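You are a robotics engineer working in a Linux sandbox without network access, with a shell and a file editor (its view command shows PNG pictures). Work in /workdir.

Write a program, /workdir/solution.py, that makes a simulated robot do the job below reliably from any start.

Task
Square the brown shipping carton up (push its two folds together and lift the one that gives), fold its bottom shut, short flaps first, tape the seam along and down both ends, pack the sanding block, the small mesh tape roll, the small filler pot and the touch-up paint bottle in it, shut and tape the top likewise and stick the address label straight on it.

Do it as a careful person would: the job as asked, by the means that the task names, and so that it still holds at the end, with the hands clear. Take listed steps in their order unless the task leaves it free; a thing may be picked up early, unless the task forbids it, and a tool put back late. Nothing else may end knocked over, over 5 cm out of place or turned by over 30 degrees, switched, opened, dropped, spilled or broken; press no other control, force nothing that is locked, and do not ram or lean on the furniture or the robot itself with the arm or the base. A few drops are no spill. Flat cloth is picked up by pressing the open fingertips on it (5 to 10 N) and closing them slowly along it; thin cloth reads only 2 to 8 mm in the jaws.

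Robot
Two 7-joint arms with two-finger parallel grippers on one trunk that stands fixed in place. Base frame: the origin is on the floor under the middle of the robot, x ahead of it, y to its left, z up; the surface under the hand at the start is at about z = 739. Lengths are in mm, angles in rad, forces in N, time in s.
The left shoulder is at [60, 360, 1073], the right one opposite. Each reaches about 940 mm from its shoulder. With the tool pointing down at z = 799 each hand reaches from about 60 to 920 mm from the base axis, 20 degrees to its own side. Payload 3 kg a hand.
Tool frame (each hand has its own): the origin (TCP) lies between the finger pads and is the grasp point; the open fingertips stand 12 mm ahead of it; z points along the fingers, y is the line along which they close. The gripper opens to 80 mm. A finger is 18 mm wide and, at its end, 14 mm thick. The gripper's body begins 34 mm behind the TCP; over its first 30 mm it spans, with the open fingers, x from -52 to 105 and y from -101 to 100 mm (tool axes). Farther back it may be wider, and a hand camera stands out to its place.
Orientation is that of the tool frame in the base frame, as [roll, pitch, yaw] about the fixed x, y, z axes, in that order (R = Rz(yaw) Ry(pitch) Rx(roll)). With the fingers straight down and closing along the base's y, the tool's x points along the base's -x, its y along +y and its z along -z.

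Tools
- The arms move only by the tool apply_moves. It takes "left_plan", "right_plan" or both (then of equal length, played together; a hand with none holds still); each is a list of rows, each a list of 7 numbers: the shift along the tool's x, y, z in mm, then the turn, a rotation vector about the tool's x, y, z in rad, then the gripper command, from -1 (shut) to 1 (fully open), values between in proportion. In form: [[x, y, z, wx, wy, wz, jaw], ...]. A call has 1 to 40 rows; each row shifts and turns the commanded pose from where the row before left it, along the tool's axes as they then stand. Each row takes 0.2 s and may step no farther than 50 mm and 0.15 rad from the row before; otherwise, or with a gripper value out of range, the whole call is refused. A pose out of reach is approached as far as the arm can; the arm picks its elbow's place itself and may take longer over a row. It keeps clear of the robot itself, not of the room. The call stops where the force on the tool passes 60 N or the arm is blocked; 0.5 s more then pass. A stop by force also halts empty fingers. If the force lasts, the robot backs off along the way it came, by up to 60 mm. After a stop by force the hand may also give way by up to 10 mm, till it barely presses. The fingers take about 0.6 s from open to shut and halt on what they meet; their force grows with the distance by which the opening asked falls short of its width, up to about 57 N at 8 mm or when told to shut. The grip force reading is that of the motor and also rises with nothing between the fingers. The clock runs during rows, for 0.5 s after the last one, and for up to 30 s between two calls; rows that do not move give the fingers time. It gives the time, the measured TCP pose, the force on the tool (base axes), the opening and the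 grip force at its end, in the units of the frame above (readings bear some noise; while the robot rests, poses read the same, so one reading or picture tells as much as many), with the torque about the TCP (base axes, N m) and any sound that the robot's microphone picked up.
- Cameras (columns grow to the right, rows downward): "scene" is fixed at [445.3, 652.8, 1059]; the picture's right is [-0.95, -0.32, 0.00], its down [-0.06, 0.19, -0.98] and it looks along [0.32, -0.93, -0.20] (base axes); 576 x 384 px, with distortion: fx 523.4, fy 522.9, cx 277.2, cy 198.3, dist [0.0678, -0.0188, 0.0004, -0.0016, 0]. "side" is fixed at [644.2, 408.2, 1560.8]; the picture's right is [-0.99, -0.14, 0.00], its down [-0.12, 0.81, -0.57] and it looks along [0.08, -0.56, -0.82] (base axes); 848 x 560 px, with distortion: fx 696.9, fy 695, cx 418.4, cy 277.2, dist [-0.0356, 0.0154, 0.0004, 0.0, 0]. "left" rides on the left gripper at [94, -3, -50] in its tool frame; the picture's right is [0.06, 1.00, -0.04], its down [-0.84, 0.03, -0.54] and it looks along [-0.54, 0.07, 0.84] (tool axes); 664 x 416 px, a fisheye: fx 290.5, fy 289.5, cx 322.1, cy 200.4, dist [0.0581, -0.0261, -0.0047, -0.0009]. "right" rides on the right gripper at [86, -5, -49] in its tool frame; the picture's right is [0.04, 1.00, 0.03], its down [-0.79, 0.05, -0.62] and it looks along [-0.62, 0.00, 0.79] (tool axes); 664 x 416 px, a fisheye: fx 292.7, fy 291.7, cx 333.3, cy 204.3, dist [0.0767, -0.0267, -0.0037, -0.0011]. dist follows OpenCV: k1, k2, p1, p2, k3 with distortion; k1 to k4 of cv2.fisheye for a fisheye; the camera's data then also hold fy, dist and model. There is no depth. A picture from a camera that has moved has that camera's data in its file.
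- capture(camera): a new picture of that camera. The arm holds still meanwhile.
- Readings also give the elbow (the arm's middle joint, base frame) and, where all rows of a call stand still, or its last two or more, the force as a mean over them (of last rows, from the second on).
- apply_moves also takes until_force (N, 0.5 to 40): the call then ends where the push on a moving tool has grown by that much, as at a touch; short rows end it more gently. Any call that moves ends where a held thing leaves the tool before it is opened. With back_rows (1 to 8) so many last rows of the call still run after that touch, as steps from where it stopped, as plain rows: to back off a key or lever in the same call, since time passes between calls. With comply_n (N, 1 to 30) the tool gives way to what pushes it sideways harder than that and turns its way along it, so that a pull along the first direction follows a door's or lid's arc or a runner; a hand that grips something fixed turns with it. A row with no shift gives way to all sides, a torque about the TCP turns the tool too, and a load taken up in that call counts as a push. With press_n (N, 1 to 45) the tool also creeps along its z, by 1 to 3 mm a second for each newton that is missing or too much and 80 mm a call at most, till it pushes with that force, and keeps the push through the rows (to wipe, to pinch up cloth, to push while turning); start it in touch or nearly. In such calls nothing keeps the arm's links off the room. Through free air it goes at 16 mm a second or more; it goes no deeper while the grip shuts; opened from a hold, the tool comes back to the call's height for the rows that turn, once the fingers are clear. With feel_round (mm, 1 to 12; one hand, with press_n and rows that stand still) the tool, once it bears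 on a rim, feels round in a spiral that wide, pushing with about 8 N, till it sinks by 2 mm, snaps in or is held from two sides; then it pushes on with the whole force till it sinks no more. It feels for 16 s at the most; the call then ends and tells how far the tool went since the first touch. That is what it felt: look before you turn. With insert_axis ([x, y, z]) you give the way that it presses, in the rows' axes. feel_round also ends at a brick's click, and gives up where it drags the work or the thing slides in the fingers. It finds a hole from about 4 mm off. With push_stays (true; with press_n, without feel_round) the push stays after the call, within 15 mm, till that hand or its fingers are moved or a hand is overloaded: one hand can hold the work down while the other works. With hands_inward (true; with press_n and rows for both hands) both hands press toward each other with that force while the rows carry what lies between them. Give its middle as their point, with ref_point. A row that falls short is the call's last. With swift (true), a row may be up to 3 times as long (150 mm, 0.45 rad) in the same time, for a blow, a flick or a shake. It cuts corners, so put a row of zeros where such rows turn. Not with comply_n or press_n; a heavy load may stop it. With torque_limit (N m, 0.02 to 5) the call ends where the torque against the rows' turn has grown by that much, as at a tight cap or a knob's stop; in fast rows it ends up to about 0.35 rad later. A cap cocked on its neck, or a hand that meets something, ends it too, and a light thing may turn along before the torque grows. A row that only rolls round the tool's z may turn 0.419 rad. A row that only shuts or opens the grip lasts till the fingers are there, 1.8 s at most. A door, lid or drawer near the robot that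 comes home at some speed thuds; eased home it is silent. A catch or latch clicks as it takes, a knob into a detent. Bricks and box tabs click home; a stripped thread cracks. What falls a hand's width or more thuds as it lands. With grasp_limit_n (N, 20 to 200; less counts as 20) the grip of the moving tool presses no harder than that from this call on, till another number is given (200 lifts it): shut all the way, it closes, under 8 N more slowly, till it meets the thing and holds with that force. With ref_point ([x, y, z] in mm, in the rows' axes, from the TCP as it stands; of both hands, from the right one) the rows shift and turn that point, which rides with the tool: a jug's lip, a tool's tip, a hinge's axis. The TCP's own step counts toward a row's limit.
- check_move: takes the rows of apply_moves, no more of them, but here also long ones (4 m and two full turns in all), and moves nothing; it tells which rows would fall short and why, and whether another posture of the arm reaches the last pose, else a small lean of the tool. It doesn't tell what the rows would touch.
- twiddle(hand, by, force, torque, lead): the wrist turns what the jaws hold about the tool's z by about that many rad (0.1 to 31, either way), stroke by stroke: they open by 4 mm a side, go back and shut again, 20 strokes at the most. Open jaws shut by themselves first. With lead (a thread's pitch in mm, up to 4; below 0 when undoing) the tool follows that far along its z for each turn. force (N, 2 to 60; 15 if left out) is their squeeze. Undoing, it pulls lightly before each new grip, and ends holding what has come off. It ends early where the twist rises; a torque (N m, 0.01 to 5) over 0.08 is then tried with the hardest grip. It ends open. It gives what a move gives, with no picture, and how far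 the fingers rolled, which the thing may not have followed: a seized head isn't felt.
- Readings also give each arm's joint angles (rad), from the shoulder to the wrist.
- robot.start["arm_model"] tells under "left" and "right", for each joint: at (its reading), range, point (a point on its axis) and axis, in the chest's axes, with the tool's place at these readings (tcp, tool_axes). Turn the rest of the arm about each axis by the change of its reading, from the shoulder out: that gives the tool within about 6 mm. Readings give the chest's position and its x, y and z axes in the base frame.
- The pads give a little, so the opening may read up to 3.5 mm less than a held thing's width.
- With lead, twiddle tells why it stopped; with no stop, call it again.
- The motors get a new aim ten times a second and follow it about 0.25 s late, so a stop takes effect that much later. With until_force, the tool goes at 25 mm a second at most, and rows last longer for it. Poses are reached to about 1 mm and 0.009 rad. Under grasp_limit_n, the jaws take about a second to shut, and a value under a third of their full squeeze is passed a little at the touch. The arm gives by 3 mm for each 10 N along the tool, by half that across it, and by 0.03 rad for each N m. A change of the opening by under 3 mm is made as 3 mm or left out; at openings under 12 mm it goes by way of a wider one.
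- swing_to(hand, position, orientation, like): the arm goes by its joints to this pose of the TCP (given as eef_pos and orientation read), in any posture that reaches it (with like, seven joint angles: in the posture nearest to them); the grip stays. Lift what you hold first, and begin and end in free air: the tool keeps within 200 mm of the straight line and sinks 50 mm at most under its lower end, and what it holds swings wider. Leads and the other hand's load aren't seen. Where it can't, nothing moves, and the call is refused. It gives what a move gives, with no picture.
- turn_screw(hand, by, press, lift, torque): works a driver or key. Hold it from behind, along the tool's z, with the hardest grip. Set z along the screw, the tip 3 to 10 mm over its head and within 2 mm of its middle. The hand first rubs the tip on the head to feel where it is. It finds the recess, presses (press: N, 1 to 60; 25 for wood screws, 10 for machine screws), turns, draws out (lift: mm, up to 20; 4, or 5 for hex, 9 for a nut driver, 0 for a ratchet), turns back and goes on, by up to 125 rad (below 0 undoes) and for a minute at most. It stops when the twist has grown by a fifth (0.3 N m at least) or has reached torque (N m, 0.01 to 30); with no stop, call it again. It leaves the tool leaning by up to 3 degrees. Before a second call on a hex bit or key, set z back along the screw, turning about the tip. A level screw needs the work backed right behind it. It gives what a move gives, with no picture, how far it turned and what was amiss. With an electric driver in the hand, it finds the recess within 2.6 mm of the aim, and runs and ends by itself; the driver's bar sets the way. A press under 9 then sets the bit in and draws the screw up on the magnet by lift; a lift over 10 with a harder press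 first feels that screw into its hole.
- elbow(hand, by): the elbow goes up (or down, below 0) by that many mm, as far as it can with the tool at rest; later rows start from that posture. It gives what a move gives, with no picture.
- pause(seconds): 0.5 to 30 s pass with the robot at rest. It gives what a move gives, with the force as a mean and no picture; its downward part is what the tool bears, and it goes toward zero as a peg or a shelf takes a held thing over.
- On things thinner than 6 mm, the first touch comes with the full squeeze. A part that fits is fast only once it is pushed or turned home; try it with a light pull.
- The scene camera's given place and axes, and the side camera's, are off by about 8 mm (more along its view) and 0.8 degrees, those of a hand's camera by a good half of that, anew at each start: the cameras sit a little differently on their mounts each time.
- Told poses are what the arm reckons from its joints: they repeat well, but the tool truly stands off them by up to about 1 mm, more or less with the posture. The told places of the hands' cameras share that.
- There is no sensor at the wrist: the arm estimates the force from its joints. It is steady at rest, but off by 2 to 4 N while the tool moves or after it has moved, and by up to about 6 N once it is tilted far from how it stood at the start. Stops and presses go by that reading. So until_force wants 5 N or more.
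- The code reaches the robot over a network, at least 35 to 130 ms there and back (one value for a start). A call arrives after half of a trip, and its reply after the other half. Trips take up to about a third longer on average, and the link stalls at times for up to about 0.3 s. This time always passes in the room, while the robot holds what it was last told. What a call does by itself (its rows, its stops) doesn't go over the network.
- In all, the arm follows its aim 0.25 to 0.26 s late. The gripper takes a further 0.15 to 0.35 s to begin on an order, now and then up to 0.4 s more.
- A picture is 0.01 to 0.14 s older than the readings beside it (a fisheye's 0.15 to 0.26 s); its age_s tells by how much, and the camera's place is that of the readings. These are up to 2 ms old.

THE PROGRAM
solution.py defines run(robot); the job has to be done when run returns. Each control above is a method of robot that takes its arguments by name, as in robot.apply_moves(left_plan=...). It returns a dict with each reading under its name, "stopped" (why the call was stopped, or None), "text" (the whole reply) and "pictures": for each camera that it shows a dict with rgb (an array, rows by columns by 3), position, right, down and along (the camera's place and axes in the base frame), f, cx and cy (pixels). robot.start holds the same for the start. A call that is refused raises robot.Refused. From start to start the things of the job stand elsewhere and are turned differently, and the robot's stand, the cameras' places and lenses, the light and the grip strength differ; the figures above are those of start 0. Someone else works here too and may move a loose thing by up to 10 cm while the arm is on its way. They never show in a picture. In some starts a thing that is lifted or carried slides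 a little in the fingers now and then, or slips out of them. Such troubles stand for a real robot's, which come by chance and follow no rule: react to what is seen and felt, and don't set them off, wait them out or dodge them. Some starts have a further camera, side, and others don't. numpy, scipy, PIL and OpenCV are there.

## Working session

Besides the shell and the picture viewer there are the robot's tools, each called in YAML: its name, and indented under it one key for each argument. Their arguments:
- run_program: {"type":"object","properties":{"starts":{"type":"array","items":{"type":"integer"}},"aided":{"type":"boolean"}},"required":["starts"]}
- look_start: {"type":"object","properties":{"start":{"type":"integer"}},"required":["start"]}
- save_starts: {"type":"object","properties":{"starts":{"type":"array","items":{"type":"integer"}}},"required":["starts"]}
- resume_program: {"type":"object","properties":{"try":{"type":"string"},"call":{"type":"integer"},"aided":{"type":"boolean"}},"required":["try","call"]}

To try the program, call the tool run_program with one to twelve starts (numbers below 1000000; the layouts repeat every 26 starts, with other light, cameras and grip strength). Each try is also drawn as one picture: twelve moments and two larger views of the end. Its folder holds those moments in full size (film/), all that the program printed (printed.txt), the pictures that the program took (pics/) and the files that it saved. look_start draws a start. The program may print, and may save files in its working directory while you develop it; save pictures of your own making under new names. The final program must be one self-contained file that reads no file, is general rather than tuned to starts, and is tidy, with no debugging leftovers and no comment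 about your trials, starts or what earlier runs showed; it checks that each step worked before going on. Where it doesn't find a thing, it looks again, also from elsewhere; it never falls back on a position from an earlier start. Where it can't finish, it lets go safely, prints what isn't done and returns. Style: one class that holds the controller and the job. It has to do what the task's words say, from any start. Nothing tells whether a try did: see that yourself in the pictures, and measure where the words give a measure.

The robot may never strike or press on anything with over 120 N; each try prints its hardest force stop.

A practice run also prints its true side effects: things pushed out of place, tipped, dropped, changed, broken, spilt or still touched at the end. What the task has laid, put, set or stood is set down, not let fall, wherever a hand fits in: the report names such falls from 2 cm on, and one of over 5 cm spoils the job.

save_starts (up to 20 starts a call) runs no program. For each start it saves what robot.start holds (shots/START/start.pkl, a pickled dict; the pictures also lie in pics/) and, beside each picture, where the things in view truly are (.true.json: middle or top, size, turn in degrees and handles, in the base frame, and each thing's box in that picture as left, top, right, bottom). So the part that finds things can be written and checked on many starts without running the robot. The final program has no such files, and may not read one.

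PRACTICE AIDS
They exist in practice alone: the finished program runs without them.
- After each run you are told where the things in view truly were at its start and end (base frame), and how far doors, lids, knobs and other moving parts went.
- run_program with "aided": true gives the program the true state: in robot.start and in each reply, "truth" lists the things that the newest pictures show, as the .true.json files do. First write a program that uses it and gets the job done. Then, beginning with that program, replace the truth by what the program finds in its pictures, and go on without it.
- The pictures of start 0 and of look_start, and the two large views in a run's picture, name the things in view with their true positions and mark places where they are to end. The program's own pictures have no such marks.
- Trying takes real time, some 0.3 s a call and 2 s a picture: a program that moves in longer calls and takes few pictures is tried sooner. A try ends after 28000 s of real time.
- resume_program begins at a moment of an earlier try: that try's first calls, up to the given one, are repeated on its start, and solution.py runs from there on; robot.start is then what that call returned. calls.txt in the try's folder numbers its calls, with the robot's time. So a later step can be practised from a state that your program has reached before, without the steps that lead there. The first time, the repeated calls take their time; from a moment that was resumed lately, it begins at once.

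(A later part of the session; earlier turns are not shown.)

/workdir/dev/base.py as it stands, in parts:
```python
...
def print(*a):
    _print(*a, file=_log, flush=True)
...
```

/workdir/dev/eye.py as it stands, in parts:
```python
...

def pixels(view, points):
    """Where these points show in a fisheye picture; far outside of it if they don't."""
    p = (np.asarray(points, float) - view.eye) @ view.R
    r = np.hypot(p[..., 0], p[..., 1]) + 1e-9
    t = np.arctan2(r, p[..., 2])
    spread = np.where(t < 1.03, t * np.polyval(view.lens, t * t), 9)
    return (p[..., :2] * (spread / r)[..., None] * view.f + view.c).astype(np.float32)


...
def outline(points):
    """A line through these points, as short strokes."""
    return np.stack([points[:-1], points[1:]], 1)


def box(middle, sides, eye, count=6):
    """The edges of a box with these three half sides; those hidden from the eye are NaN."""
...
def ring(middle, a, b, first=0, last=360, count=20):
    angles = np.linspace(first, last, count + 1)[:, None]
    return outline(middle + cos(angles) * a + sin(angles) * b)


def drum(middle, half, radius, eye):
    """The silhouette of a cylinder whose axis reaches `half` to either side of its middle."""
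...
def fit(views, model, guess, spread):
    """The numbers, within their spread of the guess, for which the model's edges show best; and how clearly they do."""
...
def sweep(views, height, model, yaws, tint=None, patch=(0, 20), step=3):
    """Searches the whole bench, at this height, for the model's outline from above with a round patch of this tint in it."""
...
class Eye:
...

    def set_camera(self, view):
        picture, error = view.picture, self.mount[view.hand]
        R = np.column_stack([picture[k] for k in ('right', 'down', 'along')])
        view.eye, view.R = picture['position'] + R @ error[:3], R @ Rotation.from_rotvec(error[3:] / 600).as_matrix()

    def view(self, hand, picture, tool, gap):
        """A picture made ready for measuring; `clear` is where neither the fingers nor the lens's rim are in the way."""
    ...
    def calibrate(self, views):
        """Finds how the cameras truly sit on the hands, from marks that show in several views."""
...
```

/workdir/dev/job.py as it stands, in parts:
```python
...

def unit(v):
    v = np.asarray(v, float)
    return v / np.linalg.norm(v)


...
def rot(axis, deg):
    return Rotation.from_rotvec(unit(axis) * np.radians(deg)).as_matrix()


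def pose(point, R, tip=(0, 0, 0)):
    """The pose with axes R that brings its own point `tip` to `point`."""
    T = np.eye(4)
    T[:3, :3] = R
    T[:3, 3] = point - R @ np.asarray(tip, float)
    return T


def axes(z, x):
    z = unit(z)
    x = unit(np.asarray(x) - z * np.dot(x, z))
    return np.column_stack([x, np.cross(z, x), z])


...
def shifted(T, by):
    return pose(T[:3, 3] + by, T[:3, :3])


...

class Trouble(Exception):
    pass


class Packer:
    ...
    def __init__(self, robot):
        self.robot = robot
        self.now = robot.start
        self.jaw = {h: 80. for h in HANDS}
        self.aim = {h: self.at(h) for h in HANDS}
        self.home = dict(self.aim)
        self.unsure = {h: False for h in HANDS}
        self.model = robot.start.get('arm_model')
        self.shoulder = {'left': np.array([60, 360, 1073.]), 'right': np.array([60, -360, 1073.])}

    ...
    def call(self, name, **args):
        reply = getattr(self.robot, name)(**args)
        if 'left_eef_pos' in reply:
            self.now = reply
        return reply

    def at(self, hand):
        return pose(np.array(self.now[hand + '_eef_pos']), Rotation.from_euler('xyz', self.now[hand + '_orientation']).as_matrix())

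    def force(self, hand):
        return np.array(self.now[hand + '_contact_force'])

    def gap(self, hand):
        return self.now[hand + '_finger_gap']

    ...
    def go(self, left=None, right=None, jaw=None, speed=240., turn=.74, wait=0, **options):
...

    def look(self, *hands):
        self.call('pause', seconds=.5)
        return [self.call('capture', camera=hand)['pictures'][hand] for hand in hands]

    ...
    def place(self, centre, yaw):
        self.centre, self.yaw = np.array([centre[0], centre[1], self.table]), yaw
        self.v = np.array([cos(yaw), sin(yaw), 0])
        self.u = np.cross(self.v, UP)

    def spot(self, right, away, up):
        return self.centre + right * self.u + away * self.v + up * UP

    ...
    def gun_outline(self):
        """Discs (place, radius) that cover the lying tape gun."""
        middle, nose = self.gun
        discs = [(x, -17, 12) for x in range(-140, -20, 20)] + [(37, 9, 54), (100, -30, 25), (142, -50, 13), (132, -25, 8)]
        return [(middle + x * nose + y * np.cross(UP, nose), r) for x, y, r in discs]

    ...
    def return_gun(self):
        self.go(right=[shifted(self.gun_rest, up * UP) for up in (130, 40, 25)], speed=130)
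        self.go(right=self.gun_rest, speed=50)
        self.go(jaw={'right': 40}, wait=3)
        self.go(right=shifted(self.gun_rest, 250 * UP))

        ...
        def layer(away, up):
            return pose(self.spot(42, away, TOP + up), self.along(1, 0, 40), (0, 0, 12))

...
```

```bash
cd /workdir/dev && cp job.py job_aided.py && cp wrap.py wrap_aided.py && cp eye.py eye_old.py && python3 - <<'E'
job=open('job_aided.py').read(); eye=open('eye_old.py').read()
def part(s,a,b): 
    i=s.index(a); return s[i:s.index(b,i)] if b else s[i:]
head='''"""Squares a flat carton up, shuts and tapes its bottom, packs it, shuts and tapes its top, and labels it.

Things are found by fitting their edges to the pictures of the two hand cameras. Most moves are laid out in the
carton's frame: u to the robot's right, v away from it along the seam, heights over the bench. Units are mm, degrees and N.
"""
import itertools
import re
from functools import partial
from types import SimpleNamespace as Thing

import cv2
import numpy as np
from scipy.ndimage import gaussian_filter, gaussian_filter1d
from scipy.optimize import least_squares
from scipy.signal import fftconvolve
from scipy.spatial.transform import Rotation

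UP = np.array([0., 0., 1.])
HANDS = ('left', 'right')
WORK_YAW = -10
# Heights of the upper flaps' hinges: while the carton stands on its open top flaps, and once it stands on its bottom.
UPSIDE_DOWN, UPRIGHT = 186, 103
# Rough width, length and height of the goods.
SIZES = {'roll': (57, 57, 48), 'bottle': (48, 48, 62), 'pot': (56, 56, 52), 'block': (52, 90, 26)}
# Colours: log red over green, log blue over green, and their spreads.
TINTS = {'roll': (.07, -.6, .12, .22), 'bottle': (-.42, .5, .3, .25), 'pot': (1, -.02, .3, .22), 'block': (.51, -.19, .14, .16),
         'tape gun': (.85, -.1, .35, .22), 'label': (0, 0, .12, .15)}
# Where the cameras are moved on a first, second, ... attempt.
ELSEWHERE = np.array([(0, 0, 0), (-40, 50, 25), (20, -45, 10), (-70, -20, 50), (10, 70, 40)])


def check(condition, complaint):
    if not condition:
        raise RuntimeError(complaint)


# ---- geometry

'''
geom=part(job,'def unit(','class Trouble')
vis='# ---- pictures\n\n'+part(eye,'def pixels(','TINTS = ')
open('part1.py','w').write(head+geom+vis)
open('part2.py','w').write(part(job,'    def at(self','    def look(self'))
open('part3.py','w').write(part(eye,'    def set_camera',None))
E
cat > body_a.py <<'E'
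class Packer:
    def __init__(self, robot):
        self.robot = robot
        self.now = robot.start
        self.heard = []
        self.jaw = {h: 80. for h in HANDS}
        self.aim = {h: self.at(h) for h in HANDS}
        self.unsure = {h: False for h in HANDS}
        self.arms = robot.start['arm_model']
        self.shoulder = {h: np.add(robot.start['chest position'], self.arms[h]['point'][0]) for h in HANDS}
        self.mount = {h: np.zeros(6) for h in HANDS}
        self.elsewhere = ELSEWHERE[0]
        self.table = 739.
        self.rim = UPSIDE_DOWN
        self.goods = dict.fromkeys(SIZES)
        self.gun_grip = None

    def steps(self):
        return [('squaring the carton up', self.erect),
                ('standing it on its top', self.stand),
                ('folding its bottom', self.fold),
                ('taping its bottom', partial(self.insist, self.seal)),
                ('turning it over', self.turn_over),
                ('packing the goods', self.pack),
                ('folding its top', self.fold),
                ('taping its top', partial(self.insist, self.seal)),
                ('sticking the label on', self.label)]

    def work(self):
        steps = self.steps()
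        for done, (_, step) in enumerate(steps):
            try:
                step()
            except Exception as trouble:
                print(f'Stopped: {trouble}. Not done:', ', '.join(name for name, _ in steps[done:]))
                return self.let_go()
        print('The carton is packed, taped and labelled.')

    def insist(self, step, *args):
        """Does a step that begins by looking; if it fails, lets go and starts it over, looking from elsewhere."""
        for attempt, self.elsewhere in enumerate(ELSEWHERE, 1):
            try:
                return step(*args)
            except RuntimeError as trouble:
                if attempt == len(ELSEWHERE):
                    raise
                print(f'Trying again: {trouble}.')
                self.let_go()

    def let_go(self):
        """Gets both hands up and clear of the work, and lays the tape gun back if it is held."""
        for hand in HANDS:
            try:
                if hand == 'left' or self.gun_grip is None:
                    self.go(jaw={hand: min(self.gap(hand) + 15, 80)}, wait=3)
                self.go(**{hand: shifted(self.aim[hand], max(self.table + 330 - self.aim[hand][2, 3], 40) * UP)}, speed=100)
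                if hand == 'right' and self.gun_grip is not None:
                    self.return_gun()
            except (RuntimeError, self.robot.Refused) as trouble:
                print(f'While letting go: {trouble}.')

    # ---- moving

    def call(self, name, **args):
        reply = getattr(self.robot, name)(**args)
        if 'left_eef_pos' in reply:
            self.now = reply
        self.heard += re.findall(r'\b(?:rip|snap)\b', reply['text'])
        return reply

#PART2
    def both(self, way, **options):
        """Moves both hands; way(side) gives the left one's poses for -1, the right one's for 1."""
        return self.go(way(-1), way(1), **options)

    def touch(self, hand, T):
        """Feels its way down to about this pose, backs off, and tells how far above the pose it met something."""
        check(self.go(**{hand: shifted(T, -12 * UP)}, speed=12, until_force=6), f'the {hand} hand felt no bench')
        level = self.at(hand)[2, 3] - T[2, 3]
        self.go(**{hand: shifted(T, (level + 20) * UP)})
        return level

    def bear(self, hand, push):
        """Lowers a hand that rests on the carton till it presses with about this force."""
        for _ in range(4):
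            missing = push - self.force(hand)[2]
            if missing > 3:
                self.go(**{hand: shifted(self.aim[hand], -missing / 3.5 * UP)}, speed=20)
        check(self.force(hand)[2] > push / 2, f"the {hand} hand doesn't feel the carton")

    # ---- seeing

#PART3
    def look(self, *hands):
        self.call('pause', seconds=.5)
        return [self.view(hand, self.call('capture', camera=hand)['pictures'][hand]) for hand in hands]

    def lookout(self, x, y, up, turn=0, pitch=0):
        return pose(self.elsewhere + [x, y, self.table + up], rot(UP, turn) @ rot([0, 1, 0], pitch) @ axes(-UP, [-1, 0, 0]))

    def bench_edges(self, numbers, eye):
        x, y, yaw = numbers
        return outline(np.linspace([0, -450, 0], [0, 450, 0], 25) @ rot(UP, -yaw) + [x, y, self.table])

    def tray_edges(self, numbers, eye):
        x, y, yaw, wider, longer = (*numbers, 0, 0)[:5]
        return box(np.array([x, y, self.table + 6]), (rot(UP, yaw) * [95 + wider, 147 + longer, 6]).T, eye)

    def label_edges(self, height, numbers, eye):
        x, y, yaw = numbers
        return box(np.array([x, y, self.table + height]), (rot(UP, yaw) * [57, 38, .05]).T, eye)

    def good_edges(self, name, numbers, eye):
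        x, y, yaw, *larger = (*numbers, 0, 0, 0)[:6]
        width, length, height = np.add(SIZES[name], larger)
        middle = np.array([x, y, self.table + 6 + height / 2])
        if name == 'block':
            return box(middle, (rot(UP, yaw) * [width, length, height]).T / 2, eye, 4)
        return drum(middle, height / 2 * UP, width / 2, eye)

    def blank_edges(self, numbers, eye):
        """The flat carton's outline and the two slots in its upper layer."""
        x, y, yaw, rise = (*numbers, 0)[:4]
        top = [(-34, 136, 12), (202, 136, 13), (202, -136, 13), (-34, -136, 12)], [(-36, 132, 12), (-202, 132, 7), (-202, -132, 7), (-36, -132, 12)]
        lines = [leg for part in top for leg in zip(part, part[1:])] + [((u, 52 * s, 12), (u, 132 * s, 12)) for u in (-36.5, -32) for s in (-1, 1)]
        return np.concatenate([outline(np.linspace(a, b, 9)) for a, b in lines]) @ rot(UP, 90 - yaw) + [x, y, self.table + rise]

    def carton_edges(self, bent, numbers, eye):
        """The standing carton's walls, and those of its upper flaps that aren't named as bent."""
        x, y, yaw, skew = numbers
        ways = np.array([rot(UP, yaw + 90 - 90 * i + skew * (1 - i % 2))[:, 0] for i in range(4)])
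        edges = []
        for i, flap in enumerate(FLAPS):
            out, half, low = (123.5, 85, 5) if i % 2 else (88.5, 120, 0)
            foot = np.array([x, y, self.table + low]) + out * ways[i] + np.outer([-half, half], ways[i - 1])
            top = foot + (self.rim - 1.6 * low + (0 if flap in bent else 85 - low)) * UP
            facing = (eye - foot[0]) @ ways[i] > 0
            for line in (top, foot, *zip(foot, top)):
                edges.append(outline(np.linspace(*line, 8)) + (0 if facing or line is top else np.nan))
        return np.concatenate(edges)

    def gun_edges(self, numbers, eye):
        """Handle, roll, hub and roller of the lying tape gun; the numbers are the roll's place and the nose's direction."""
        middle, (x, y, z) = np.array([*numbers[:2], self.table + 29]), rot(UP, numbers[2]).T
        return np.concatenate([box(middle - 126 * x - 26 * y, [62 * x, 10 * y, 14 * z], eye), drum(middle, 25 * z, 54.5, eye),
                               ring(middle + 25 * z, 37.5 * x, 37.5 * y), drum(middle + 109 * x - 62 * y, 26 * z, 12.5, eye)])

    def handle_edges(self, numbers, eye):
        """The long edges of the held gun's handle; the numbers are the tool's y and z of its axis at x = 30 and at x = 110."""
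        tool = self.at('right')
        axis = np.linspace([30, *numbers[:2]], [110, *numbers[2:]], 14)
        return np.concatenate([outline(axis + [0, side, -9]) for side in (-10, 10)]) @ tool[:3, :3].T + tool[:3, 3]

    def find(self, name, views, model, height, yaws, spread, patch=(0, 20)):
        """Searches the bench for a thing whose top is at about this height, and gives its model's numbers."""
        guess, score = sweep(views, self.table + height, model, yaws, TINTS.get(name), patch)
        numbers, clarity = fit(views, model, np.pad(guess, (0, len(spread) - 3)), spread)
        check(score > .04 and clarity > .42, f'the {name} was not found')
        return numbers

    def confirm(self, name, views, model, numbers, spread, least):
        """Measures a thing anew from close by, where it was seen before."""
        numbers, clarity = fit(views, model, numbers, spread)
        check(clarity > least, f'the {name} is not where it was')
        return numbers

    def note_good(self, name, numbers):
        x, y, yaw, *larger = numbers
        width, length, height = np.add(SIZES[name], larger) + [1.5, 1.5, 2 * (name == 'block')]
        self.goods[name] = Thing(numbers=numbers, place=np.array([x, y, self.table + 6 + height]), yaw=yaw,
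                                 width=width, length=length if name == 'block' else width, height=height)

    def find_goods(self, views):
        for name in self.goods:
            self.note_good(name, self.find(name, views, partial(self.good_edges, name), 6 + SIZES[name][2], range(0, 180, 6 if name == 'block' else 180),
                                           [10, 10, 8, 8, 10, 8], (20, 27) if name == 'roll' else (0, 20)))

    def find_gun(self, views):
        self.gun = self.find('tape gun', views, self.gun_edges, 50, range(-180, 180, 4), [10, 10, 5], (0, 33))

    def find_label(self, views, height):
        return self.find('label', views, partial(self.label_edges, height), height, range(-88, 89, 4), [10, 10, 5], (0, 33))

    def survey(self):
        views = []
        for left, right in (((520, 250, 280), (520, -450, 280)), ((640, 60, 240, -60), (660, -500, 220, -50)),
                            ((680, 180, 200, 50), (640, -360, 240, 60)), ((600, 60, 270, 0, 22), (640, -330, 270, 0, 22))):
            self.go(self.lookout(*left), self.lookout(*right), jaw={'left': 80, 'right': 80})
            views += self.look(*HANDS)
        self.calibrate(views)
        *centre, yaw, rise = self.find('flat carton', views, self.blank_edges, 11, range(-70, 71, 2), [14, 14, 3, 16])
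        self.table += rise
        self.place(centre, yaw)
        x, y, yaw = self.find("bench's edge", views, self.bench_edges, 0, np.arange(-20, 20.1, .5), [8, 1, 1])
        self.edge, self.inward = np.array([x, y, 0]), rot(UP, yaw)[:, 0]
        self.tray = self.find('tray', views[::2], self.tray_edges, 10, range(0, 180, 3), [14, 14, 3, 14, 16])
        self.find_goods(views[::2])
        self.find_gun(views[1::2])
        self.feeder = self.find_label(views, FEEDER)

    def locate(self, bent, *hands):
        """Measures where the standing carton is, with these flaps bent; a free left hand looks again from elsewhere if need be."""
        model, views, lookout = partial(self.carton_edges, bent), [], self.aim['left']
        for shift in ELSEWHERE[:3 if 'left' in hands else 1]:
            if shift.any():
                self.go(left=shifted(lookout, shift))
            views += self.look(*hands)
            guesses = [[*self.spot(a, b, 0)[:2], self.yaw, -3 if self.rim == UPSIDE_DOWN else 2] for a in (0, -55, 55) for b in (0, -55, 55)]
            numbers, clarity = max((fit(views, model, guess, [36, 36, 12, 1.5]) for guess in guesses), key=lambda found: found[1])
            numbers, clarity = fit(views, model, numbers, [8, 8, 3, 1])
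            if clarity > .38:
                return self.place(numbers, numbers[2])
        check(False, "the carton doesn't show as it should stand")

    # ---- the carton's frame

E
echo
```

```text
(no output)
```

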